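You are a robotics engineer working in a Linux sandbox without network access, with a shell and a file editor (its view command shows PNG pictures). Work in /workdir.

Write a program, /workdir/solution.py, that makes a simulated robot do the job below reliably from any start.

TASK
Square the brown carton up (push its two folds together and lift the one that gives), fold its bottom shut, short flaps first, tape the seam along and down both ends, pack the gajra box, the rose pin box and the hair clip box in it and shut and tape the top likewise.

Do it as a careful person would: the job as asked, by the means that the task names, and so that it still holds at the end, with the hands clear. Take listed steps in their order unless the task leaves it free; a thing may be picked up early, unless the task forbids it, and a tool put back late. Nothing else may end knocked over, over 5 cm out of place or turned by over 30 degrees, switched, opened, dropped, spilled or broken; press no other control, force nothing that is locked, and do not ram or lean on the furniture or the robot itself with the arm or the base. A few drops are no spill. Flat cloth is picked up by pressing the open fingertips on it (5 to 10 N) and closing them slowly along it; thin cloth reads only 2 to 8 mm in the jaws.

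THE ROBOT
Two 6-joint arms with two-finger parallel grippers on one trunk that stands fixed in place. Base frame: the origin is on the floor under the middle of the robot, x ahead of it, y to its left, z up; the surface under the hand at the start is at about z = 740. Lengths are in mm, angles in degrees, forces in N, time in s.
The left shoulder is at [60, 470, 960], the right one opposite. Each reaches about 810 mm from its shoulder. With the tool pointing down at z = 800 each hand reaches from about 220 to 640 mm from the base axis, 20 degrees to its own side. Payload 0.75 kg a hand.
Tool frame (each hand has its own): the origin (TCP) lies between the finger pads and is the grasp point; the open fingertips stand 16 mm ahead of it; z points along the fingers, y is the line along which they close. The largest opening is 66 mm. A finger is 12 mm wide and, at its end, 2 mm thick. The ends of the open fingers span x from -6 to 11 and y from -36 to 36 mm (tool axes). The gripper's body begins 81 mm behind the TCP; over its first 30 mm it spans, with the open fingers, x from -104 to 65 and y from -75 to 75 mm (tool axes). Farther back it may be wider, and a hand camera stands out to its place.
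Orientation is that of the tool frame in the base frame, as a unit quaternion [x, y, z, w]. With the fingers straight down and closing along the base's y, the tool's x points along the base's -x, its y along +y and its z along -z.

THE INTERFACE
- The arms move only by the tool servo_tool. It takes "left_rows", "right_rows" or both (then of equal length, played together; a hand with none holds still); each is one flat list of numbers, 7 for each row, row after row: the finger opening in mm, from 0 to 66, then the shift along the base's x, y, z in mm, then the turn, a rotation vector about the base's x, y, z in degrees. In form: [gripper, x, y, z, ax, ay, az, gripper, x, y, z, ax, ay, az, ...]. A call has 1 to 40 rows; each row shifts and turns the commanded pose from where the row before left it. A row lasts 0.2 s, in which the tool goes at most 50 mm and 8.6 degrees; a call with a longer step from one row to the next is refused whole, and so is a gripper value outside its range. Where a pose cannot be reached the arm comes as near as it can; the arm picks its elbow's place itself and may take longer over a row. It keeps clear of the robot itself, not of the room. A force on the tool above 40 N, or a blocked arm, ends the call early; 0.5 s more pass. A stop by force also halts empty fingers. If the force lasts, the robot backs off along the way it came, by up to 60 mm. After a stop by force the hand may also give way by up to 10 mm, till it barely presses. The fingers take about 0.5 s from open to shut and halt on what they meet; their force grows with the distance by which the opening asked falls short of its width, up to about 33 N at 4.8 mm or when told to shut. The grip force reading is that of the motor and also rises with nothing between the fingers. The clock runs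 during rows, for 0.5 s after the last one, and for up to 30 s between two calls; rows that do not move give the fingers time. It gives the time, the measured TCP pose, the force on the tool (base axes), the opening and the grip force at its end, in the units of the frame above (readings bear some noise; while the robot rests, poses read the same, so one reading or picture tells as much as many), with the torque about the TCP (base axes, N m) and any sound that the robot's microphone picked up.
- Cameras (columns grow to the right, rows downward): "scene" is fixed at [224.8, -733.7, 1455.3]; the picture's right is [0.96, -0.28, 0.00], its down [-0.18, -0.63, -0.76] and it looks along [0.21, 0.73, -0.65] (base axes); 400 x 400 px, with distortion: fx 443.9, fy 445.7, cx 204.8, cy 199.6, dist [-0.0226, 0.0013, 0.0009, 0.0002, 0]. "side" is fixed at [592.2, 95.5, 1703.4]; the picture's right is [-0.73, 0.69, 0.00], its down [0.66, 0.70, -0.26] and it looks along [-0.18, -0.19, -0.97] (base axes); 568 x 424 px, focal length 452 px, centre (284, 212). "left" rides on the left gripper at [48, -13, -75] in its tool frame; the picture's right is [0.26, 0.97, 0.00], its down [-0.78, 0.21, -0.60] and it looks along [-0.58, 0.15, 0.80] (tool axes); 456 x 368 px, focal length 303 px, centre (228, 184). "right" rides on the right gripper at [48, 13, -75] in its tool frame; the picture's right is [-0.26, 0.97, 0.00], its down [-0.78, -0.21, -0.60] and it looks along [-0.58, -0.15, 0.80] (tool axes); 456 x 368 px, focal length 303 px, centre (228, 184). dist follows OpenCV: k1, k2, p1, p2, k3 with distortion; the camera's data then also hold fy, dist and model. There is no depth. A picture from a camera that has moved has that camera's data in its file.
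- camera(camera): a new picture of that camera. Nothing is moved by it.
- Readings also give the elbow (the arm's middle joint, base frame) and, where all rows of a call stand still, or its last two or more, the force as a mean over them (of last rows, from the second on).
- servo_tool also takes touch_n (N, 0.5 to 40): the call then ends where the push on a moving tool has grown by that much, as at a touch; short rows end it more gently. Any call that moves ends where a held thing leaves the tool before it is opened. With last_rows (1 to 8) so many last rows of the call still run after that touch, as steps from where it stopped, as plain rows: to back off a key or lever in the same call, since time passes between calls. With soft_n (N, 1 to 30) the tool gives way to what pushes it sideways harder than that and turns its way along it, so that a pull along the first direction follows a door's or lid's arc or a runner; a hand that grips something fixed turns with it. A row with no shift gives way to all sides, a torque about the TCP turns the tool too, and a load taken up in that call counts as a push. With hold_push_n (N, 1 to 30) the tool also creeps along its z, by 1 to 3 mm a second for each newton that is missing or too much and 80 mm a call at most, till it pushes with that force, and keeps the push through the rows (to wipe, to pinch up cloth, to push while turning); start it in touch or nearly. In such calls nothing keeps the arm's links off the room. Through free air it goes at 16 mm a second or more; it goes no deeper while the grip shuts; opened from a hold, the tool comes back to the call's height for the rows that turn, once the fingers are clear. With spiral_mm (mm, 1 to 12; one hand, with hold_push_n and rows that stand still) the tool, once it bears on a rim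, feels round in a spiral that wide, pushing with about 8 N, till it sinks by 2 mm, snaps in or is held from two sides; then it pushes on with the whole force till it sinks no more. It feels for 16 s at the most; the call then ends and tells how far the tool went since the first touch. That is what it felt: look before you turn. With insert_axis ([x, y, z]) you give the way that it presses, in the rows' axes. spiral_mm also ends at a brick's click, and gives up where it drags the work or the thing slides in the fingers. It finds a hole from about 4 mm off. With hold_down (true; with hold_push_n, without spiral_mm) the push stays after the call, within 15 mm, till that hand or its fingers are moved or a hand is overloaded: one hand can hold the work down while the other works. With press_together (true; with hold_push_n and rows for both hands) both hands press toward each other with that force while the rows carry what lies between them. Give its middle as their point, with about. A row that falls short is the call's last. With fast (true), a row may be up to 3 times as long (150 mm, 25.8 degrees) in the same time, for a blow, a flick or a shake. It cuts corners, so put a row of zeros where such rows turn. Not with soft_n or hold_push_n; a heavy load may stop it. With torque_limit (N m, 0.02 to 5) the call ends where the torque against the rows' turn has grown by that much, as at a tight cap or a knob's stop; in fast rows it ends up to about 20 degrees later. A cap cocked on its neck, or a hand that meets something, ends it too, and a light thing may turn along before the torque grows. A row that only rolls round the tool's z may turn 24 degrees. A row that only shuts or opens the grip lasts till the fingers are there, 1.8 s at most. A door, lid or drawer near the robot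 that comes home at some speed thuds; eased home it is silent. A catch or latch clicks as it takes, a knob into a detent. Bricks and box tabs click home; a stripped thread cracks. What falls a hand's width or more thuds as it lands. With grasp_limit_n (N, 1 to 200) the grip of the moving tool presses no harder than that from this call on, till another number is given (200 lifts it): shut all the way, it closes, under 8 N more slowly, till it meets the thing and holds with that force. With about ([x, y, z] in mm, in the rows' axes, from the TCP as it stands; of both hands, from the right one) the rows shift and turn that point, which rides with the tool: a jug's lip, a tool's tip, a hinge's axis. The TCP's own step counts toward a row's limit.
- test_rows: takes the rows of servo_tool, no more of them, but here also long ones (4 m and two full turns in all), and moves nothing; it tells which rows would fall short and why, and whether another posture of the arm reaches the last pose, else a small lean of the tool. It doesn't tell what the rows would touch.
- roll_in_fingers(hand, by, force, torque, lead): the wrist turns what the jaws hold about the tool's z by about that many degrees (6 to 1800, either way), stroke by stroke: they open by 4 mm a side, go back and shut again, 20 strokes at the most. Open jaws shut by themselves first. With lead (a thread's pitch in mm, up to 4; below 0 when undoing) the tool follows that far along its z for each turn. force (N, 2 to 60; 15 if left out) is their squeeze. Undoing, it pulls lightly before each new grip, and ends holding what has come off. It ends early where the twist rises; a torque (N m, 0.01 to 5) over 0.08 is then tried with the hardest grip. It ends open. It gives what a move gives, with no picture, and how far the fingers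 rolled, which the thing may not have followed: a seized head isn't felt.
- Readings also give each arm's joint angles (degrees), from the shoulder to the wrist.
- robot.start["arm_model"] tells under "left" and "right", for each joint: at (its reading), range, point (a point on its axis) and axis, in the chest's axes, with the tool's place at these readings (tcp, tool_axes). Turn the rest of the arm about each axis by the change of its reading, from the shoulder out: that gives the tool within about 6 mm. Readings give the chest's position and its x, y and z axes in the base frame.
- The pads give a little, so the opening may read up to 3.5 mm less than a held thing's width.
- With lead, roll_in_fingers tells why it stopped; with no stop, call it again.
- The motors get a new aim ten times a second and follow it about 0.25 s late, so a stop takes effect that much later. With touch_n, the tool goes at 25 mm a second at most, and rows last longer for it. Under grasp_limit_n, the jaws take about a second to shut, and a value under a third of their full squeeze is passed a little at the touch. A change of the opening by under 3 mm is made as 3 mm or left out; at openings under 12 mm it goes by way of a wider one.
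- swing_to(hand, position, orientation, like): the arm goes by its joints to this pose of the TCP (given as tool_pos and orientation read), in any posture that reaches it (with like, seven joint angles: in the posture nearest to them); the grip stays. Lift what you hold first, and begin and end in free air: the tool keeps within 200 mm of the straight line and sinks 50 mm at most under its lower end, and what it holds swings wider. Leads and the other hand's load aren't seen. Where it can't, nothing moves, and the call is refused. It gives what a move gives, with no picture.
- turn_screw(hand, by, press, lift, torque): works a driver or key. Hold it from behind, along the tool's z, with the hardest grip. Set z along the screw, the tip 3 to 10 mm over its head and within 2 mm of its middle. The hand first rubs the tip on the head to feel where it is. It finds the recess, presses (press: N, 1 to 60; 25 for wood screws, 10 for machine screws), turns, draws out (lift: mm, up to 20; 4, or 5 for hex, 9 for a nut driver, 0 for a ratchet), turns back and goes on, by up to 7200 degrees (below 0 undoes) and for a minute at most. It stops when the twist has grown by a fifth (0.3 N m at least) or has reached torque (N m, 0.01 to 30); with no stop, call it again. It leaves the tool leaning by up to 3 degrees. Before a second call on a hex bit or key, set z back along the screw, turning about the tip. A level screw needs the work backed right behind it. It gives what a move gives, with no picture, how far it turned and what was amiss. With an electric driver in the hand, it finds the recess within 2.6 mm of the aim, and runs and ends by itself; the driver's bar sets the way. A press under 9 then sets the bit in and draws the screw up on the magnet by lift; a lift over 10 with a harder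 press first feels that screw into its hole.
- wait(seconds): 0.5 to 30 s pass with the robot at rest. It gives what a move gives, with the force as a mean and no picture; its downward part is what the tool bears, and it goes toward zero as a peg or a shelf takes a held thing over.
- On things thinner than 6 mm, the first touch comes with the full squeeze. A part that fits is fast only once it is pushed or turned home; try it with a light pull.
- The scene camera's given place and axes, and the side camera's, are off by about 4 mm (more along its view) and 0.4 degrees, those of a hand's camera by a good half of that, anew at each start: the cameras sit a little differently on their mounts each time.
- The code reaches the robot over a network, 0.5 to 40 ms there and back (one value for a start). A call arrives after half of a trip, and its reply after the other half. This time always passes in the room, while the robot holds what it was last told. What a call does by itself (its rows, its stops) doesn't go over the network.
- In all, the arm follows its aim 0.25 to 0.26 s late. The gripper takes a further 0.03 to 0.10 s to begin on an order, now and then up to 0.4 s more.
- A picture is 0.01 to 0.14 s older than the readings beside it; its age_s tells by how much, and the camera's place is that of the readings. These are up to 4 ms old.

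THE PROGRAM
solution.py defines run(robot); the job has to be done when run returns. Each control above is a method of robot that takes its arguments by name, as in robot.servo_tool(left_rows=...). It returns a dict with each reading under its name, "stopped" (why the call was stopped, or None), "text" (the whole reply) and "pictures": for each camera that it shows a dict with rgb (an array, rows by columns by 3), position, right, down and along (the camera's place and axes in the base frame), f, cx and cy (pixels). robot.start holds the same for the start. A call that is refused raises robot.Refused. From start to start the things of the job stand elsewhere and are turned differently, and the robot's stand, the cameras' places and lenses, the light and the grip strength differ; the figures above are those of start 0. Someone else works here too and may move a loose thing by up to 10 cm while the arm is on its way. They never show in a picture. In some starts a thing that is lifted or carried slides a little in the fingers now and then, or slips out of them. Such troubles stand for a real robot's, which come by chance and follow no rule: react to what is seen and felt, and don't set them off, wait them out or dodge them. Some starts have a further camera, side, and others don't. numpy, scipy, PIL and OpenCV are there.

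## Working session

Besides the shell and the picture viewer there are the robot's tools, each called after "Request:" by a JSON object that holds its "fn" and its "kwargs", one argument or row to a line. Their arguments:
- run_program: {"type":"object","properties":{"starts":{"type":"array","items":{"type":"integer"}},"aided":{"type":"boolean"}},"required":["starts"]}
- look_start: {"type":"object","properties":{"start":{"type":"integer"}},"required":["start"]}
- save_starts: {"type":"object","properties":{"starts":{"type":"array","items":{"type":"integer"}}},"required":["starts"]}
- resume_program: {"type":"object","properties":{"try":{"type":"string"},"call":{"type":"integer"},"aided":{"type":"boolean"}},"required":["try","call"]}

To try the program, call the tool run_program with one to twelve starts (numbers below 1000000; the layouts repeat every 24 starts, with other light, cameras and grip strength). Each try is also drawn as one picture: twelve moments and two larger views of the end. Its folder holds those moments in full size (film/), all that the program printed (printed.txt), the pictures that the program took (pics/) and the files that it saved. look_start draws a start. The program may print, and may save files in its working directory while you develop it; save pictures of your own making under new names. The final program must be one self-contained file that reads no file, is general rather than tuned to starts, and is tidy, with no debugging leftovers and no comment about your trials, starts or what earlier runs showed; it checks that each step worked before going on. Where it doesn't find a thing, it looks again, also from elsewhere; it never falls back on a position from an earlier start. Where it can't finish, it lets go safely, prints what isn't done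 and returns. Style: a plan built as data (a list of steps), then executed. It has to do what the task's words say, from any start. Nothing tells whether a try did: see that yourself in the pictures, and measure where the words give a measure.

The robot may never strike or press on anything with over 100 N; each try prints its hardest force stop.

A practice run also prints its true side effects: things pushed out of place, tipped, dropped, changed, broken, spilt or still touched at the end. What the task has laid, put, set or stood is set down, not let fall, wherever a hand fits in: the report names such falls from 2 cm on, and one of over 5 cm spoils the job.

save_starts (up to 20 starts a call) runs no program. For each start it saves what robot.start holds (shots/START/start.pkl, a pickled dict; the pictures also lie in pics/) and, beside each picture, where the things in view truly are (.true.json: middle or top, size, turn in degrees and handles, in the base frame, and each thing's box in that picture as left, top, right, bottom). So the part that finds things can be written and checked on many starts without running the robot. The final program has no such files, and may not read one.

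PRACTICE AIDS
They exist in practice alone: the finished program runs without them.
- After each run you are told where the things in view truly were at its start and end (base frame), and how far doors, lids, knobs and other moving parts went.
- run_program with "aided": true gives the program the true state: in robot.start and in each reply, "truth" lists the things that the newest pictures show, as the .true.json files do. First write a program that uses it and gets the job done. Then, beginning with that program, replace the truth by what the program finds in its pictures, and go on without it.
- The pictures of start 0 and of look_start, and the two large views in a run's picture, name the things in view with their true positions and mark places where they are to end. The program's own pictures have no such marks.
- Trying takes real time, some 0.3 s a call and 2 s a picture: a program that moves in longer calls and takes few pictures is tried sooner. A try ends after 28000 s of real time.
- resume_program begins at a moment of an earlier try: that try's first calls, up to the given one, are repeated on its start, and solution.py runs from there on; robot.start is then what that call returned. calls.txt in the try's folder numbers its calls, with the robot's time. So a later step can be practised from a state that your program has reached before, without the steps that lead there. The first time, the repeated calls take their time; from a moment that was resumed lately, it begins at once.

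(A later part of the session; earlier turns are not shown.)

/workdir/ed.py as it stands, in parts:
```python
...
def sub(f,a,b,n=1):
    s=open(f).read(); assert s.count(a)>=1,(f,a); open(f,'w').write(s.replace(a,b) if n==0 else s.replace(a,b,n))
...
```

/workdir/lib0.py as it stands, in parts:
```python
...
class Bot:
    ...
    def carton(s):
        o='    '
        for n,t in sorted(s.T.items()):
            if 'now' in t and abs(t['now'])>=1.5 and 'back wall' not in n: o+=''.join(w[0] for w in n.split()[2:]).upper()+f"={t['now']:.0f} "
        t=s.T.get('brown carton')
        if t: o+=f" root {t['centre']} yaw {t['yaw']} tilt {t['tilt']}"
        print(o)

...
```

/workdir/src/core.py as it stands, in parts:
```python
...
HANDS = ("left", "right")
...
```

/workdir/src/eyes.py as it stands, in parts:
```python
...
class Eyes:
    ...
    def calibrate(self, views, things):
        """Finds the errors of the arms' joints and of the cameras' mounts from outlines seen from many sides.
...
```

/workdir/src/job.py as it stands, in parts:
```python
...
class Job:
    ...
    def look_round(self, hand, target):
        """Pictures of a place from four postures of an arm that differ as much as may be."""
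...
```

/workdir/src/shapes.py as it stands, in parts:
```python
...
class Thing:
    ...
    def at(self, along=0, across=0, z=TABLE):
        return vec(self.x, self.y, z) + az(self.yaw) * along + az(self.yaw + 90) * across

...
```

```bash
cd /workdir && cat src/dev.py b.py dry2.py ed.py
```

```text
import pickle, builtins, traceback, time, json
np.set_printoptions(precision=0,suppress=True,linewidth=200)
_LOG=open('log.txt','a')
def print(*a,**k): builtins.print(*a,file=_LOG,flush=True,**k)
TRUTH={}; SHOTS=[]; SNAPS=[]; OPT=globals().get('OPT',{})
class Spy:
    def __init__(s,robot): s.r=robot; s.start=robot.start; s.Refused=robot.Refused; s.last=robot.start; s.n=OPT.get('call',0); s.take(robot.start)
    def take(s,r):
        for t in r.get('truth',[]): TRUTH[t['name']]=t
        if 'left_tool_pos' in r: s.last=r
        for k in r:
            if 'out of reach' in k: print('   SHORT',k[:5],r[k][:130])
        if r.get('heard') and (OPT.get('verbose') or set(r['heard'].split(', '))!={'rip'}): print('   HEARD',r['heard'].replace(', ',' '))
        if r.get('stopped'): print('   STOPPED',r['stopped'][:110])
        return r
    def __getattr__(s,name):
        if name.startswith('__'): raise AttributeError(name)
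        def f(**kw):
            s.n+=1; r=s.take(getattr(s.r,name)(**kw))
            if name=='camera': SHOTS.append((s.n,kw['camera'],{k:v for k,v in s.last.items() if k not in('text','pictures','arm_model','truth')},dict(TRUTH)))
            return r
        return f
def true_carton(like):
    T=TRUTH
    if 'brown carton left wall' not in T or 'brown carton back wall' not in T: return None
    L,B=T['brown carton left wall'],T['brown carton back wall']; e=vec(*B['centre'])-vec(*B['pivot']); k=vec(*L['axis']); a=L['now']
    pl=vec(*L['pivot']); pb=vec(*B['pivot']); e=unit(e); c=2*vec(*L['centre'])-pl; s=unit(vec(*L['centre'])-pl)
    F=T.get('brown carton'); m=(vec(*F['centre'])+vec(*B['centre']))/2 if F else vec(*B['centre'])
    yaw=like.yaw+wrap(azimuth(e)-like.yaw,180); out=replace(like,x=m[0],y=m[1],yaw=yaw,shear=a if like.stance!='upright' else 180-a); out.z=m[2]; out.tilt=np.degrees(np.arccos(abs(k[2])))
    if like.stance!='lying':
        for n in('front','back','left','right'):
            f=T.get(f"brown carton {n} {'top' if like.stance=='upright' else 'bottom'} flap")
            if f: d=vec(*f['pivot'])-m; setattr(out,SIDES[int(round((azimuth(d)-yaw)/90))%4],f['now'])
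    return out
def cs(c): return f"{c.x:.0f},{c.y:.0f},{c.yaw:.0f} sh{c.shear:.0f}"+(f" f{c.near:.0f},{c.right:.0f},{c.far:.0f},{c.left:.0f}" if c.stance!='lying' else '')
def truegun(R):
    from scipy.optimize import least_squares
    g=TRUTH['red tape gun']; cc=vec(*g['centre']); d=cc-vec(*g['handles'][0]); G0=R@HALF_TURN@DOWN
    G=rmat(least_squares(lambda w:np.r_[rmat(w)@G0@vec(93.7,17.8,0)-d,(np.degrees(np.arccos((rmat(w)@G0)[2,2]))-g['tilt'])*1.5,.3*w@G0[:,0]],vec(0,0,0)).x)@G0
    return cc+G@vec(141.5,-50.5,0),G,G0
def status(job):
    rig=job.rig; o=f"[{rig.reading['time_s']:.0f}|{rig.robot.n}]"
    for h in HANDS:
        p,R=rig.pose(h)
        if h in job.rests and np.linalg.norm(p-job.rests[h].tip)<30: continue
        if h not in OPT.get('hands',HANDS): continue
        o+=f" {h[0].upper()}{p.round().astype(int)} e{(p-rig.goal[h].tip).round().astype(int)} F{rig.force(h).round().astype(int)} g{rig.width(h):.0f}"+(f" lag{lag:.0f}" if (lag:=np.linalg.norm(rig.sent[h][0]-p+R[:,2]*TIP))>25 else '')
    c=job.carton and true_carton(job.carton)
    if c: o+=' T '+cs(c)+(f' tilt{c.tilt:.0f}' if 1.5<c.tilt<88.5 else '')
    g=TRUTH.get('red tape gun')
    if g and g['tilt']>25 and job.carton:
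        r,G,G0=truegun(rig.pose('right')[1]); r=r-c.at(z=c.hinge('left')[0][2]+CARD); t=az(c.yaw)
        o+=f" roller{vec(r@t,r@az(c.yaw-90),r[2])} lean{np.degrees(np.arctan2(-G[:,0]@t,-G[2,0])):.0f} sw{np.degrees(np.arcsin(G[:,0]@np.cross(t,Z))):.0f} tw{np.degrees(np.arcsin(G[:,2]@t)):.0f} rel{rvec(G.T@G0)}"
    return o.replace('[ ','[').replace('  ',' ').replace('  ',' ')
def wrap_method(cls,name,after):
    f=getattr(cls,name)
    def g(s,*a,**k):
        r=f(s,*a,**k); after(s,r,*a,**k); return r
    setattr(cls,name,g)
def _fc(s,r,*a,**k):
    c=true_carton(r)
    if c: print(f"  carton {cs(r)} err {r.x-c.x:.0f},{r.y-c.y:.0f},{r.yaw-c.yaw:.0f} T {cs(c)}")
def _th(name,r,tag):
    t=TRUTH.get(name)
    if t and r: print(f"  {tag} {name[:5]} {r.x:.0f},{r.y:.0f},{r.yaw:.0f} err {r.x-t['centre'][0]:.0f},{r.y-t['centre'][1]:.0f},{wrap(r.yaw-t['yaw'],180):.0f}")
    else: print(' ',tag,name,r and (round(r.x),round(r.y),round(r.yaw)))
wrap_method(Job,'find_carton',_fc)
wrap_method(Job,'find_box',lambda s,r,n,*a:_th(n,r,'box'))
wrap_method(Job,'find_gun',lambda s,r,*a:_th('red tape gun',r,'gun'))
wrap_method(Eyes,'close_look',lambda s,r,h,t:_th(getattr(t,'name','red tape gun'),r,'close '+h))
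def _cal(s,r):
    print(f"  table {s.front:.0f},{s.edge:.0f} leaflet {s.leaflet.x:.0f},{s.leaflet.y:.0f} carton {cs(s.carton)} T {cs(true_carton(s.carton)) if true_carton(s.carton) else ''}",*[np.array2string(v,precision=1) for v in [*s.rig.zero.values()]])
wrap_method(Job,'calibrate',_cal)
JOB=[]
for _n in('roll_top','roll_wall'): wrap_method(Job,_n,lambda s,r,*a,n=_n:print(' ',n,a,'rips',r,f'g{s.rig.width("right"):.0f}'))
_sa=Eyes.sight_along
def _sight(s,c):
    f=_sa(s,c)
    def g(n):
        r=f(n); print('  nose',r and f'{r.aside:.0f},{r.z-n.z:.0f} sw{r.swing:.0f}',status(JOB[0]).split(' T ')[-1]); return r
    return g
Eyes.sight_along=_sight
def _mv(s,r,**k):
    if OPT.get('verbose') and not k.get('free'):
        if OPT['verbose']>1: s.robot.camera(camera='side')
        print('  ',status(JOB[0]))
wrap_method(Rig,'move',_mv)
_move=Rig.move
def _checked(s,**kw):
    for h in HANDS:
        if h in kw and not kw.get('free'):
            ws=kw[h] if isinstance(kw[h],list) else [kw[h]]; mg=margin(h,[s.goal[h]]+ws,s.q[h])
            if mg<0: print('   margin',h,ws[-1].tip.round(),s.q[h].round(),'->',joints(h,ws[-1].tip,ws[-1].R,s.q[h]).round(),round(mg))
    return _move(s,**kw)
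Rig.move=_checked
def flat(o):
    if isinstance(o,(Job,Rig,Eyes,Way,Block,Thing)): return ('@',type(o).__name__,{k:flat(v) for k,v in o.__dict__.items() if k not in('robot','reading','first') and not(k=='rig' and isinstance(o,Eyes))})
    if isinstance(o,dict): return {k:flat(v) for k,v in o.items()}
    if isinstance(o,list): return [flat(v) for v in o]
    return o
def unflat(o):
    if isinstance(o,tuple) and len(o)==3 and isinstance(o[0],str) and o[0]=='@':
        x=object.__new__(globals()[o[1]]); x.__dict__.update({k:unflat(v) for k,v in o[2].items()}); return x
    if isinstance(o,dict): return {k:unflat(v) for k,v in o.items()}
    if isinstance(o,list): return [unflat(v) for v in o]
    return o
def run(robot):
    import zlib
    spy=Spy(robot); job=Job(spy); first=OPT.get('first',0); t0=time.time()
    if 'state' in OPT:
        st,T=pickle.loads(zlib.decompress(OPT['state'])); old=unflat(st); TRUTH.update(T)
        for k in('rig','eyes'): getattr(job,k).__dict__.update(old.__dict__.pop(k).__dict__)
        job.__dict__.update(old.__dict__)
    JOB.append(job)
    try:
        for i,(name,step,*args) in list(enumerate(PLAN))[first:OPT.get('last',99)+1]:
            SNAPS.append((i,spy.last['time_s'],spy.n,zlib.compress(pickle.dumps((flat(job),TRUTH)))))
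            print(f'== {i} {name} {status(job)}')
            if 'execute' in globals() and not OPT.get('plain'): execute(job,step,args)
            else: step(job,*args)
        SNAPS.append((i+1,spy.last['time_s'],spy.n,zlib.compress(pickle.dumps((flat(job),TRUTH)))))
        print('== END',status(job))
    except Exception as e:
        tb=traceback.extract_tb(e.__traceback__); print('!! FAILED',repr(e),[f'{t.name}:{t.lineno}' for t in tb][-5:])
        for c in job.eyes.fixed: spy.camera(camera=c)
        print(status(job))
    print(f'real {time.time()-t0:.0f}s')
    pickle.dump((SNAPS,SHOTS),open('data.pkl','wb'))
#!/usr/bin/env python3
"""b.py [RUN[_startN] STEP] [k=v ...]: build the dev solution.py (resuming at a plan step)"""
import sys,pickle,glob
pos=[a for a in sys.argv[1:] if '=' not in a]; OPT={k:eval(v) for k,v in(a.split('=') for a in sys.argv[1:] if '=' in a)}
if pos:
    r=pos[0]; d=glob.glob(f'runs/{int(r.split("_")[0]):03d}_'+('start'+r.split('_')[1] if '_' in r else '*'))[0]
    i,t,n,st=[s for s in pickle.load(open(d+'/data.pkl','rb'))[0] if s[0]==int(pos[1])][-1]
    calls=[l.split() for l in open(d+'/calls.txt') if l[0].isdigit()]; c=[int(l[0]) for l in calls if abs(float(l[1])-t)<.06 and l[3] in('servo_tool','swing_to')][-1]
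    OPT.update(first=i,state=st,call=c); print('try',d[5:],'call',c)
src=''.join(open(f'src/{f}.py').read() for f in('head','core','shapes','eyes','moves','job'))+f'\nOPT={OPT!r}\n'+open('src/dev.py').read()+(open(f"x{OPT['x']}.py").read() if 'x' in OPT else '')
open('solution.py','w').write(src); compile(src,'solution.py','exec')
#!/usr/bin/env python3
"""dry2.py [layouts...] [last=N]: kinematic dry run of the plan with perfect vision"""
import sys,pickle,glob,time,traceback,lay
exec(''.join(open(f'src/{f}.py').read() for f in('head','core','shapes','eyes','moves','job')))
np.set_printoptions(precision=0,suppress=True,linewidth=200)
TAB={0:(208,224,602,-186),1:(250,175,652,-228),2:(255,270,637,-227),3:(208,224,602,-180),4:(208,220,566,-183),5:(255,118,651,-280),6:(252,271,642,-135),7:(255,272,619,-130),8:(208,224,596,-180),9:(250,224,622,-145),10:(254,273,650,-125),11:(255,221,638,-153),12:(255,272,649,-130),13:(250,266,650,-120),14:(206,224,538,-96),15:(254,271,635,-196),16:(208,273,598,-135),17:(303,219,678,-230),18:(250,220,616,-110),19:(253,270,597,-108),20:(255,268,637,-135),21:(250,267,622,-60),22:(206,222,606,-183),23:(255,272,656,-155)}
OPT={k:eval(v) for k,v in(a.split('=') for a in sys.argv[1:] if '=' in a)}
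NOTE=[]; V=OPT.get('v',0)
class Bot:
    def __init__(s,d): s.start=pickle.load(open(f'shots/{d}/start.pkl','rb'))
class DryRig(Rig):
    held=3.5
    def pose(s,h): return (s.goal[h].tip,s.goal[h].R) if h in s.goal else Rig.pose(s,h)
    def angles(s,h): return s.q[h] if h in s.q else Rig.angles(s,h)
    def width(s,h): return max(s.goal[h].grip,s.held)
    def force(s,h): return -s.goal[h].push
    def move(s,step=30,turn=6,rest=0,free=False,options=None,**paths):
        for h,ws in paths.items():
            ws=ws if isinstance(ws,list) else [ws]; m=margin(h,[s.goal[h]]+ws,s.q[h]); q0=s.q[h]
            for w in s.subdivide({h:ws},step,turn): s.command(h,w[h]); last=w[h]
            s.goal[h]=last
            if not free: s.lastmove=last.tip
            fr=[f for f in traceback.extract_stack() if f.name not in('must','move','go','glide','rest','shift','grip','pinch','release','back_off','roll')][-1]
            if m<OPT.get('m',0): NOTE.append(f'{fr.name}:{h[0]}{"~" if free else ""}{m:.0f}'+(f' {q0}->{s.q[h]}' if V else ''))
            c=clearance(ws,JOB.obstacles(JOB.carton,*JOB.boxes.values(),JOB.gun)[1:],66)
            if c<0: NOTE.append(f'{fr.name}:{h[0]} hits {c:.0f}')
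        return True
    def swing(s,h,q,push=0): s.q[h]=q; s.goal[h]=Way(*chain(h,q)[:2],s.goal[h].grip)
_route=route
def route(hand,first,last,blocks,opening,load=None):
    st=_route(hand,first,last,blocks,opening,load); c=clearance([Way(*chain(hand,q)[:2]) for q in joint_path(hand,st)],blocks,opening,load)
    if c<0: NOTE.append(f'{[f for f in traceback.extract_stack() if f.name not in("route","go","rest")][-1].name}:{hand[0]} route {c:.0f}')
    return st
class DryJob(Job):
    def find_box(s,n,*a): s.rig.held=BOXES[n][1]; return s.boxes[n]
    def find_gun(s,*a): s.rig.held=21; return s.gun
    def pinch(s,h): s.rig.held=3.5; Job.pinch(s,h)
    def find_carton(s,*k,**ch):
        s.carton=replace(s.carton,**ch)
        if s.carton.stance=='lying' and s.carton.shear==55: s.carton.shear=OPT.get('sh',48)
        return s.carton
    def roll_top(s,st,aside=0): s.roll((st[0],45,18),(st[0],-4,18),(st[-1],-4,18),(st[-1],45,18)); return 9
    def roll_wall(s,end,low,lean,aside): s.roll((end*145,45,lean),(end*145,low,lean),(end*85,low,lean),(end*85,25,lean),(end*100,60,lean)); return 9
    def pull_closer(s,b):
        Job.pull_closer(s,b); NOTE.append('pull'); b.x,b.y,_=s.rig.lastmove
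def dry(n):
    global JOB
    T=lay.layout(n); job=JOB=DryJob(Bot(n)); job.rig=job.eyes.rig=DryRig(job.rig.robot); job.rig.reading=dict(job.rig.reading,heard='rip '*12)
    job.eyes.close_look=lambda h,t:t; job.eyes.views=lambda:[]; job.eyes.view=lambda c:None; job.eyes.sight_along=lambda c:(lambda n:replace(n,swing=OPT.get('sw',0)*(n.z>c.hinge('left')[0][2]+44),aside=3.3*OPT.get('sw',0)*(n.z>c.hinge('left')[0][2]+44)))
    job.front,job.edge,lx,ly=TAB[n]; job.leaflet=Leaflet(lx,ly,0)
    for b in BOXES: job.boxes[b]=Box(*T[b]['centre'][:2],T[b]['yaw'],b,BOXES[b])
    g=T.get('red tape gun'); job.gun=Gun(*g['centre'][:2],g['yaw']) if g else Gun(job.front+200,job.edge-690,2)
    t=T['brown carton left wall']; u=np.cross(Z,-vec(*t['axis'])); c=vec(*t['pivot'])-u*30; job.carton=Carton(c[0],c[1],wrap(azimuth(u)+90,180)-90)
    job.furniture=[Block((job.front+400,job.edge-600,TABLE-50),np.eye(3),(800,1200,100)),Block((20,0,780),np.eye(3),(300,1200,100))]
    for h in HANDS: job.rests[h]=job.eyes.out_of_view(h); job.go(h,job.rests[h])
    t0=time.time(); out=[]
    for i,(name,step,*args) in list(enumerate(PLAN))[1:OPT.get('last',99)+1]:
        NOTE.clear(); t1=time.time()
        try: getattr(job,step.__name__)(*args)
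        except Exception as e:
            out.append(f'{i} FAIL {e!r}'); 
            if not isinstance(e,Trouble): traceback.print_exc()
            break
        if time.time()-t1>8: NOTE.append(f'{time.time()-t1:.0f}s')
        if NOTE and i>=OPT.get('first',0): out.append(f'{i} '+', '.join(NOTE))
    print(f'L{n} ({time.time()-t0:.0f}s)',' | '.join(out),flush=True)
if __name__=='__main__':
    from multiprocessing import Pool
    Pool(2).map(dry,[int(a) for a in sys.argv[1:] if '=' not in a] or range(24),1)
H,C,S,E,M,J,D=['src/%s.py'%n for n in('head','core','shapes','eyes','moves','job','dev')]
def sub(f,a,b,n=1):
    s=open(f).read(); assert s.count(a)>=1,(f,a); open(f,'w').write(s.replace(a,b) if n==0 else s.replace(a,b,n))
def cut(f,a,b,new):
    s=open(f).read(); i=s.index(a); j=s.index(b,i); open(f,'w').write(s[:i]+new+s[j:])
```

```bash
cd /workdir && python3 - <<'E'
from ed import *
sub('dry2.py',"    def pull_closer(s,b):","""    def calibrate(s):
        near = sorted(s.boxes.values(), key=lambda box: box.x)[:2]
        targets = {"left": (near[0].at() + near[1].at() + s.carton.at(-120)) / 3, "right": s.carton.at(-30)}
        for h in HANDS: s.look_round(h,targets[h])
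    def pull_closer(s,b):""")
E
time OMP_NUM_THREADS=1 ./dry2.py
```

```text
L1 (9s) 
L0 (10s) 2 pull
L2 (9s) 
L3 (10s) 13 turn_over:r~-2
L4 (10s) 
L5 (10s) 2 pull, pull | 13 turn_over:l-0, turn_over:l-0
L6 (8s) 16 pack:r~-4 | 18 pack:r~-4 | 20 pack:r~-4
L7 (8s) 
L8 (9s) 13 turn_over:r~-2
L9 (8s) 13 turn_over:r~-0
L10 (9s) 2 pull
L11 (7s) 
L13 (7s) 
L12 (8s) 
L15 (8s) 2 pull, pull | 16 pack:r~-4 | 18 pack:r~-4 | 20 pack:r~-4
L14 (9s) 
L17 (7s) 2 pull | 13 turn_over:l-0, turn_over:l-0, turn_over:l-0 | 16 pack:r~-4 | 18 pack:r~-4 | 20 pack:r~-4
L16 (10s) 13 turn_over:r~-2
L18 (9s) 13 turn_over:r~-0
L19 (9s) 
L20 (8s) 16 pack:r~-4 | 20 pack:r~-4
L21 (9s) 13 turn_over:r~-0
L22 (10s) 
L23 (8s) 
real	1m46.541s
user	3m28.493s
sys	0m0.249s
```

```bash
cd /workdir && ./b.py && cat last.sh
```

```text
#!/bin/bash
# last.sh [cols scale]: print log of newest run and montage its pictures
d=$(ls -d runs/* | tail -1); echo $d; cat $d/log.txt | sed -E "s/ L \[[^]]*\] e\[[^]]*\] F\[[^]]*\] g[0-9]+/${L:-&}/" | cut -c1-${W:-200} | tail -${N:-80}
./mont.py v/a.png ${1:-3} ${2:-1.0} $(ls $d/pics/*.png | grep -v /000_ | tail -${3:-12}) 2>/dev/null
```

Request:
{"fn": "run_program", "kwargs": {
  "starts": [2,1],
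  "aided": true
}}

```text
start 2: the program ran to its end; ended at 617 s after 270 calls; force stops 0; side effects: carton back bottom is still touched; tape gun is still touched; picture: runs/088_start2/film.png
truly, at the start (base frame, mm): brown carton middle [415.0, -110.0, 742.0], turned -98.0 degrees; gajra box middle [347.0, 162.0, 758.0], turned -63.0 degrees; brown carton inside top [376.0, -105.0, 813.0], turned -98.0 degrees; rose pin box middle [447.0, 85.0, 755.0], turned 90.0 degrees; hair clip box middle [583.0, 137.0, 757.0], turned 79.0 degrees; brown carton left bottom flap middle [342.0, -69.0, 748.0], turned to 0.0 degrees (shut 90.0, open 0.0); brown carton front bottom flap middle [334.0, -99.0, 742.0], turned to 0.0 degrees (shut 90.0, open 0.0); brown carton back bottom flap middle [314.0, -237.0, 751.0], turned to 0.0 degrees (shut 90.0, open 0.0); brown carton left wall middle [419.0, -80.0, 748.0], turned to 2.0 degrees (shut 90.0, open 0.0); brown carton back wall middle [395.0, -249.0, 751.0], turned to 178.0 degrees (shut 90.0, open 0.0); brown carton left top flap middle [496.0, -91.0, 748.0], turned to 0.0 degrees (shut 90.0, open 0.0); brown carton front top flap middle [495.0, -122.0, 742.0], turned to 0.0 degrees (shut 90.0, open 0.0); brown carton back top flap middle [475.0, -260.0, 751.0], turned to 0.0 degrees (shut 90.0, open 0.0); red tape gun middle [427.0, -432.0, 769.0], turned 4.0 degrees; carton leaflet middle [724.0, -231.0, 873.0], turned -96.0 degrees
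truly, at the end (base frame, mm): brown carton middle [348.0, -88.0, 856.0], turned -14.0 degrees; gajra box middle [329.0, 242.0, 758.0], turned 1.0 degrees; brown carton inside top [366.0, -19.0, 896.0], turned -14.0 degrees; rose pin box middle [457.0, 243.0, 755.0], turned 0.0 degrees; hair clip box middle [583.0, 137.0, 757.0], turned 79.0 degrees; brown carton back bottom flap middle [373.0, 17.0, 902.0], turned to 90.3 degrees (shut 90.0, open 0.0); brown carton back wall middle [382.0, 51.0, 856.0], turned to 89.3 degrees (shut 90.0, open 0.0); brown carton right bottom flap middle [429.0, -35.0, 898.0], turned to 90.0 degrees (shut 90.0, open 0.0); brown carton left bottom flap middle [301.0, -2.0, 898.0], turned to 90.0 degrees (shut 90.0, open 0.0); brown carton front bottom flap middle [357.0, -54.0, 902.0], turned to 90.1 degrees (shut 90.0, open 0.0); red tape gun middle [546.0, -90.0, 1063.0], turned 153.0 degrees; brown carton right wall middle [464.0, -44.0, 856.0], turned to 90.7 degrees (shut 90.0, open 0.0); brown carton left wall middle [266.0, 7.0, 856.0], turned to 90.7 degrees (shut 90.0, open 0.0); brown carton back top flap middle [382.0, 51.0, 775.0], turned to 0.8 degrees (shut 90.0, open 0.0); brown carton right top flap middle [464.0, -44.0, 779.0], turned to -0.0 degrees (shut 90.0, open 0.0); brown carton left top flap middle [266.0, 7.0, 779.0], turned to -0.0 degrees (shut 90.0, open 0.0)
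truly, parts that move: brown carton left bottom flap turns from 90 (shut) to 0 (open) degrees: 0 at the start, 0 to 133.9 on the way, 90 at the end; brown carton front bottom flap turns from 90 (shut) to 0 (open) degrees: 0 at the start, 0 to 90.3 on the way, 90.1 at the end; brown carton back bottom flap turns from 90 (shut) to 0 (open) degrees: 0 at the start, -0.3 to 90.4 on the way, 90.3 at the end; brown carton left wall turns from 90 (shut) to 0 (open) degrees: 2 at the start, 2 to 135 on the way, 90.7 at the end; brown carton back wall turns from 90 (shut) to 0 (open) degrees: 178 at the start, 45 to 178 on the way, 89.3 at the end; brown carton left top flap turns from 90 (shut) to 0 (open) degrees: 0 at the start, 0 to 0 on the way, -0 at the end; brown carton front top flap turns from 90 (shut) to 0 (open) degrees: 0 at the start, -3.8 to 3 on the way, -0.7 at the end; brown carton back top flap turns from 90 (shut) to 0 (open) degrees: 0 at the start, 0 to 8.6 on the way, 0.8 at the end

start 1: the program ran to its end; ended at 284 s after 108 calls; force stops 0; side effects: carton back is still touched; carton back bottom is still touched; picture: runs/088_start1/film.png
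truly, at the start (base frame, mm): brown carton middle [399.0, -132.0, 742.0], turned -96.0 degrees; gajra box middle [331.0, 94.0, 758.0], turned -87.0 degrees; brown carton inside top [360.0, -128.0, 813.0], turned -96.0 degrees; rose pin box middle [476.0, 47.0, 755.0], turned -46.0 degrees; hair clip box middle [611.0, 98.0, 757.0], turned 100.0 degrees; brown carton back wall middle [385.0, -271.0, 751.0], turned to 178.0 degrees (shut 90.0, open 0.0); brown carton back bottom flap middle [304.0, -263.0, 751.0], turned to 0.0 degrees (shut 90.0, open 0.0); brown carton right bottom flap middle [305.0, -293.0, 744.0], turned to -0.0 degrees (shut 90.0, open 0.0); brown carton front bottom flap middle [318.0, -124.0, 742.0], turned to 0.0 degrees (shut 90.0, open 0.0); brown carton left wall middle [402.0, -102.0, 748.0], turned to 2.0 degrees (shut 90.0, open 0.0); brown carton left bottom flap middle [325.0, -94.0, 748.0], turned to 0.0 degrees (shut 90.0, open 0.0); brown carton back top flap middle [466.0, -279.0, 751.0], turned to 0.0 degrees (shut 90.0, open 0.0); brown carton front top flap middle [480.0, -140.0, 742.0], turned to 0.0 degrees (shut 90.0, open 0.0); brown carton left top flap middle [479.0, -110.0, 748.0], turned to 0.0 degrees (shut 90.0, open 0.0); red tape gun middle [471.0, -481.0, 769.0], turned 2.0 degrees; carton leaflet middle [741.0, -231.0, 873.0], turned -89.0 degrees
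truly, at the end (base frame, mm): brown carton middle [299.0, -221.0, 856.0], turned -90.0 degrees; gajra box middle [328.0, 143.0, 758.0], turned 180.0 degrees; brown carton inside top [371.0, -221.0, 896.0], turned -90.0 degrees; rose pin box middle [466.0, 145.0, 755.0], turned 0.0 degrees; hair clip box middle [611.0, 98.0, 757.0], turned 100.0 degrees; brown carton back bottom flap middle [437.0, -179.0, 938.0], turned to -0.1 degrees (shut 90.0, open 0.0); brown carton back wall middle [437.0, -179.0, 856.0], turned to 72.3 degrees (shut 90.0, open 0.0); brown carton left bottom flap middle [368.0, -98.0, 934.0], turned to 0.4 degrees (shut 90.0, open 0.0); brown carton left wall middle [368.0, -98.0, 856.0], turned to 107.7 degrees (shut 90.0, open 0.0); brown carton back top flap middle [437.0, -179.0, 775.0], turned to -0.2 degrees (shut 90.0, open 0.0); brown carton front bottom flap middle [300.0, -221.0, 938.0], turned to 0.6 degrees (shut 90.0, open 0.0); brown carton right bottom flap middle [368.0, -301.0, 934.0], turned to 0.0 degrees (shut 90.0, open 0.0); brown carton right wall middle [368.0, -301.0, 856.0], turned to 107.7 degrees (shut 90.0, open 0.0); brown carton left top flap middle [368.0, -98.0, 779.0], turned to 0.0 degrees (shut 90.0, open 0.0); brown carton right top flap middle [368.0, -301.0, 779.0], turned to -0.0 degrees (shut 90.0, open 0.0); brown carton front top flap middle [299.0, -221.0, 775.0], turned to -0.0 degrees (shut 90.0, open 0.0)
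truly, parts that move: brown carton back wall turns from 90 (shut) to 0 (open) degrees: 178 at the start, 45 to 178 on the way, 72.3 at the end; brown carton back bottom flap turns from 90 (shut) to 0 (open) degrees: 0 at the start, -1.7 to 0 on the way, -0.1 at the end; brown carton right bottom flap turns from 90 (shut) to 0 (open) degrees: -0 at the start, -0 to -0 on the way, 0 at the end; brown carton front bottom flap turns from 90 (shut) to 0 (open) degrees: 0 at the start, 0 to 0.6 on the way, 0.6 at the end; brown carton left wall turns from 90 (shut) to 0 (open) degrees: 2 at the start, 2 to 135 on the way, 107.7 at the end; brown carton left bottom flap turns from 90 (shut) to 0 (open) degrees: 0 at the start, 0 to 0.4 on the way, 0.4 at the end; brown carton back top flap turns from 90 (shut) to 0 (open) degrees: 0 at the start, -0.2 to 0.2 on the way, -0.2 at the end; brown carton front top flap turns from 90 (shut) to 0 (open) degrees: 0 at the start, -0.3 to 1.6 on the way, -0 at the end
```

```bash
cd /workdir && cat runs/088_start2/log.txt | cut -c1-220; echo; cat runs/088_start1/log.txt | cut -c1-220
```

```text
== 0 look over the table [0|0] L[339 98 1006] e[0 0 0] F[0 0 0] g66 R[327 -133 1003] e[0 0 0] F[0 0 0] g66
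  gun red t 431,-429,4 err 4,3,0
  box gajra 350,162,116 err 4,0,-1
  box hair  584,137,78 err 1,0,-1
  box rose  448,86,90 err 2,1,-0
== 1 calibrate the hands and cameras [10|4] T 405,-180,-99 sh2
  gun red t 432,-433,4 err 5,-1,0
  box gajra 348,160,117 err 0,-2,0
  box hair  584,135,80 err 2,-2,0
  box rose  448,83,90 err 2,-2,0
== 2 move the boxes out of the way [110|40] T 405,-180,-99 sh2
  box gajra 348,160,117 err 0,-2,0
  close left gajra 348,162,296 err 1,0,-0
  box rose  449,83,90 err 2,-2,0
  close left rose  448,82,90 err 0,-2,0
== 3 slide the flat carton into place [173|64] T 405,-180,-99 sh2
  carton 406,-184,-98 sh2 err 2,-4,1 T 405,-180,-99 sh2
  carton 428,-129,-84 sh2 err 2,-6,0 T 426,-124,-84 sh2
== 4 push the folds together [199|73] T 426,-124,-84 sh2
  carton 428,-129,-84 sh2 err 2,-6,0 T 426,-124,-84 sh2
  carton 427,-116,-85 sh66 err 2,-1,1 T 425,-114,-85 sh62
== 5 stand the carton up [251|93] T 425,-114,-85 sh62
  carton 427,-117,-85 sh66 err 2,-2,1 T 425,-114,-85 sh62
== 6 square the carton [268|99] R[446 -149 897] e[1 0 1] F[1 0 1] g3 T 434,-118,-92 sh65 f-0,0,0,0
  carton 384,-128,-89 sh65 f0,0,0,0 err 3,-6,3 T 381,-122,-92 sh65 f-0,-0,0,0
  carton 381,-159,-89 sh89 f0,0,0,0 err 3,-3,2 T 378,-156,-92 sh91 f-0,-0,0,0
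== 7 fold the bottom's short flaps [308|111] R[395 -104 995] e[1 0 0] F[-1 -1 -2] g45 T 364,-164,148 sh89 f0,0,-0,-0
  carton 366,-167,148 sh89 f0,0,0,0 err 2,-3,0 T 364,-164,148 sh89 f0,0,-0,-0
  carton 357,-155,151 sh89 f70,0,0,0 err 1,-2,1 T 356,-153,149 sh89 f77,0,-0,-0
== 8 shut the bottom's long flaps [371|132] T 376,-160,147 sh87 f77,0,73,-0
  carton 378,-164,148 sh89 f70,0,70,0 err 2,-3,1 T 376,-160,147 sh87 f77,0,73,-0
  carton 363,-25,162 sh89 f70,0,70,0 err -1,-2,1 T 364,-22,161 sh87 f77,0,73,-0
  carton 374,-22,170 sh89 f90,90,90,90 err 2,-2,3 T 373,-20,167 sh91 f90,86,90,90
== 9 tack the bottom's seam [447|159] L[287 -2 909] e[-2 -2 3] F[1 -3 21] g65 lag26 T 373,-20,167 sh91 f90,86,90,90
  gun red t 429,-432,4 err 2,0,0
  nose -56,10 sw-16 373,-20,167 sh91 f90,86,90,90 roller[-50. 58. 54.] lean7 sw13 tw-4 rel[-1. -13. 1.]
  nose 4,-6 sw2 373,-20,167 sh91 f90,86,90,90 roller[-61. -0. 27.] lean8 sw-3 tw-1 rel[ 1. -13. 1.]
  roll_top ((-65, -10), 0) rips 3 g22
   HEARD snap
== 10 tape the bottom [504|184] L[383 30 911] e[-2 1 6] F[-2 1 20] g50 lag29 R[578 -40 1151] e[-1 -2 6] F[-6 -2 -6] g22 lag39 T 369,-19,166 sh91 f90,90,90,90 roller[-141. 11. 72.] lean-11 sw-2 tw-3 rel[ 0. -13. 1.]
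  carton 370,-21,168 sh89 f90,90,90,90 err 1,-2,2 T 369,-19,166 sh91 f90,90,90,90
   margin right [ 614.  -51. 1048.] [  25.   40.   41. -112.  -60.  121.] -> [  22.   50.   43. -104.  -61.  120.] -3
  roll_wall (-1, -24, -18, 0) rips 0 g22
   margin right [ 618.  -31. 1048.] [  25.   38.   48. -108.  -60.  127.] -> [  24.   54.   33. -107.  -61.  125.] -9
  roll_wall (-1, -24, -18, -20) rips 0 g22
  roll_wall (-1, -24, -18, 20) rips 0 g22
   margin right [ 614.  -51. 1048.] [  23.   34.   54. -106.  -61.  124.] -> [  22.   50.   43. -104.  -61.  120.] -3
   HEARD snap
  roll_wall (-1, -24, -18, 0) rips 0 g22
   margin right [ 621.  -17. 1048.] [  25.   38.   48. -108.  -60.  127.] -> [  25.   60.   22. -110.  -61.  131.] -13
   margin right [ 582.   -8. 1048.] [  25.   60.   22. -110.  -61.  131.] -> [  27.   46.   50. -103.  -55.  118.] -3
  roll_wall (-1, -24, -18, -35) rips 0 g20
  roll_wall (-1, -24, -18, 35) rips 0 g20
!! FAILED Trouble('the tape does not stick to the far wall') ['run:1828', 'tape_seam:1535', 'until_taped:1514']
[618|270] L[384 29 911] e[-1 0 6] F[-1 1 21] g50 lag29 R[562 -80 1137] e[-1 -4 5] F[-5 -2 -5] g20 lag39 T 365,-18,165 sh91 f90,90,90,90 roller[-89. -10. 51.] lean-25 sw6 tw-0 rel[ 1. -21. 1.]
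real 536s

== 0 look over the table [0|0] L[278 82 1041] e[0 0 0] F[0 0 0] g66 R[357 -214 954] e[0 0 0] F[1 0 -1] g66
  gun red t 469,-477,4 err -2,4,2
  box gajra 328,96,93 err -3,2,0
  box hair  608,102,100 err -3,4,0
  box rose  471,50,130 err -5,3,-4
== 1 calibrate the hands and cameras [8|4] T 392,-202,-96 sh2
  gun red t 473,-477,2 err 2,4,0
  box gajra 330,96,93 err -1,2,0
  box hair  610,101,99 err -1,3,-1
  box rose  476,48,134 err -0,2,0
== 2 move the boxes out of the way [104|38] T 392,-202,-96 sh2
  box gajra 330,96,93 err -1,2,0
  close left gajra 328,94,92 err -3,0,-0
  box rose  476,48,134 err -0,2,0
  close left rose  476,50,314 err 0,4,0
== 3 slide the flat carton into place [162|62] T 392,-202,-96 sh2
  carton 392,-202,-96 sh2 err 0,0,-0 T 392,-202,-96 sh2
  carton 424,-209,-84 sh2 err 0,-1,0 T 424,-208,-84 sh2
== 4 push the folds together [184|71] T 424,-208,-84 sh2
  carton 424,-209,-84 sh2 err 0,-1,0 T 424,-208,-84 sh2
  carton 427,-188,-84 sh48 err 0,1,0 T 427,-189,-84 sh47
== 5 stand the carton up [233|91] T 427,-189,-84 sh47
  carton 427,-188,-84 sh48 err 0,1,0 T 427,-189,-84 sh47
== 6 square the carton [252|97] R[435 -167 897] e[2 0 2] F[1 0 1] g3 T 374,-130,-91 sh55 f0,-0,0,1
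  carton 376,-130,-88 sh53 f0,0,0,0 err 2,0,3 T 374,-130,-91 sh55 f0,-0,0,1
  carton 370,-200,-88 sh106 f0,0,0,0 err 2,0,3 T 368,-200,-92 sh108 f0,-0,0,1
!! FAILED Trouble('the carton does not stay square') ['run:1828', 'bend_square:1289']
[284|108] R[439 -175 897] e[6 -7 1] F[-1 -3 3] g3 T 368,-200,-92 sh108 f0,-0,0,1
real 193s
```

```bash
cd /workdir; grep -h -A4 "square the carton" runs/0[5-8]*/log.txt | grep -E "carton [0-9]" | cut -c1-140 | tail -40
```

```text
  carton 373,-147,-84 sh52 f0,0,0,0 err -5,0,1 T 378,-147,-85 sh54 f0,2,0,1
  carton 373,-147,-84 sh52 f0,0,0,0 err -5,0,1 T 378,-147,-85 sh54 f0,2,0,1
  carton 369,-187,-82 sh84 f0,0,0,0 err -3,-0,2 T 372,-186,-84 sh87 f0,2,0,1
  carton 376,-130,-88 sh53 f0,0,0,0 err 2,0,3 T 374,-130,-91 sh55 f0,-0,0,1
  carton 370,-200,-88 sh106 f0,0,0,0 err 2,0,3 T 368,-200,-92 sh108 f0,-0,0,1
  carton 384,-128,-89 sh65 f0,0,0,0 err 3,-6,3 T 381,-122,-92 sh65 f-0,-0,0,0
  carton 381,-159,-89 sh89 f0,0,0,0 err 3,-3,2 T 378,-156,-92 sh91 f-0,-0,0,0
  carton 366,-167,148 sh89 f0,0,0,0 err 2,-3,0 T 364,-164,148 sh89 f0,0,-0,-0
```

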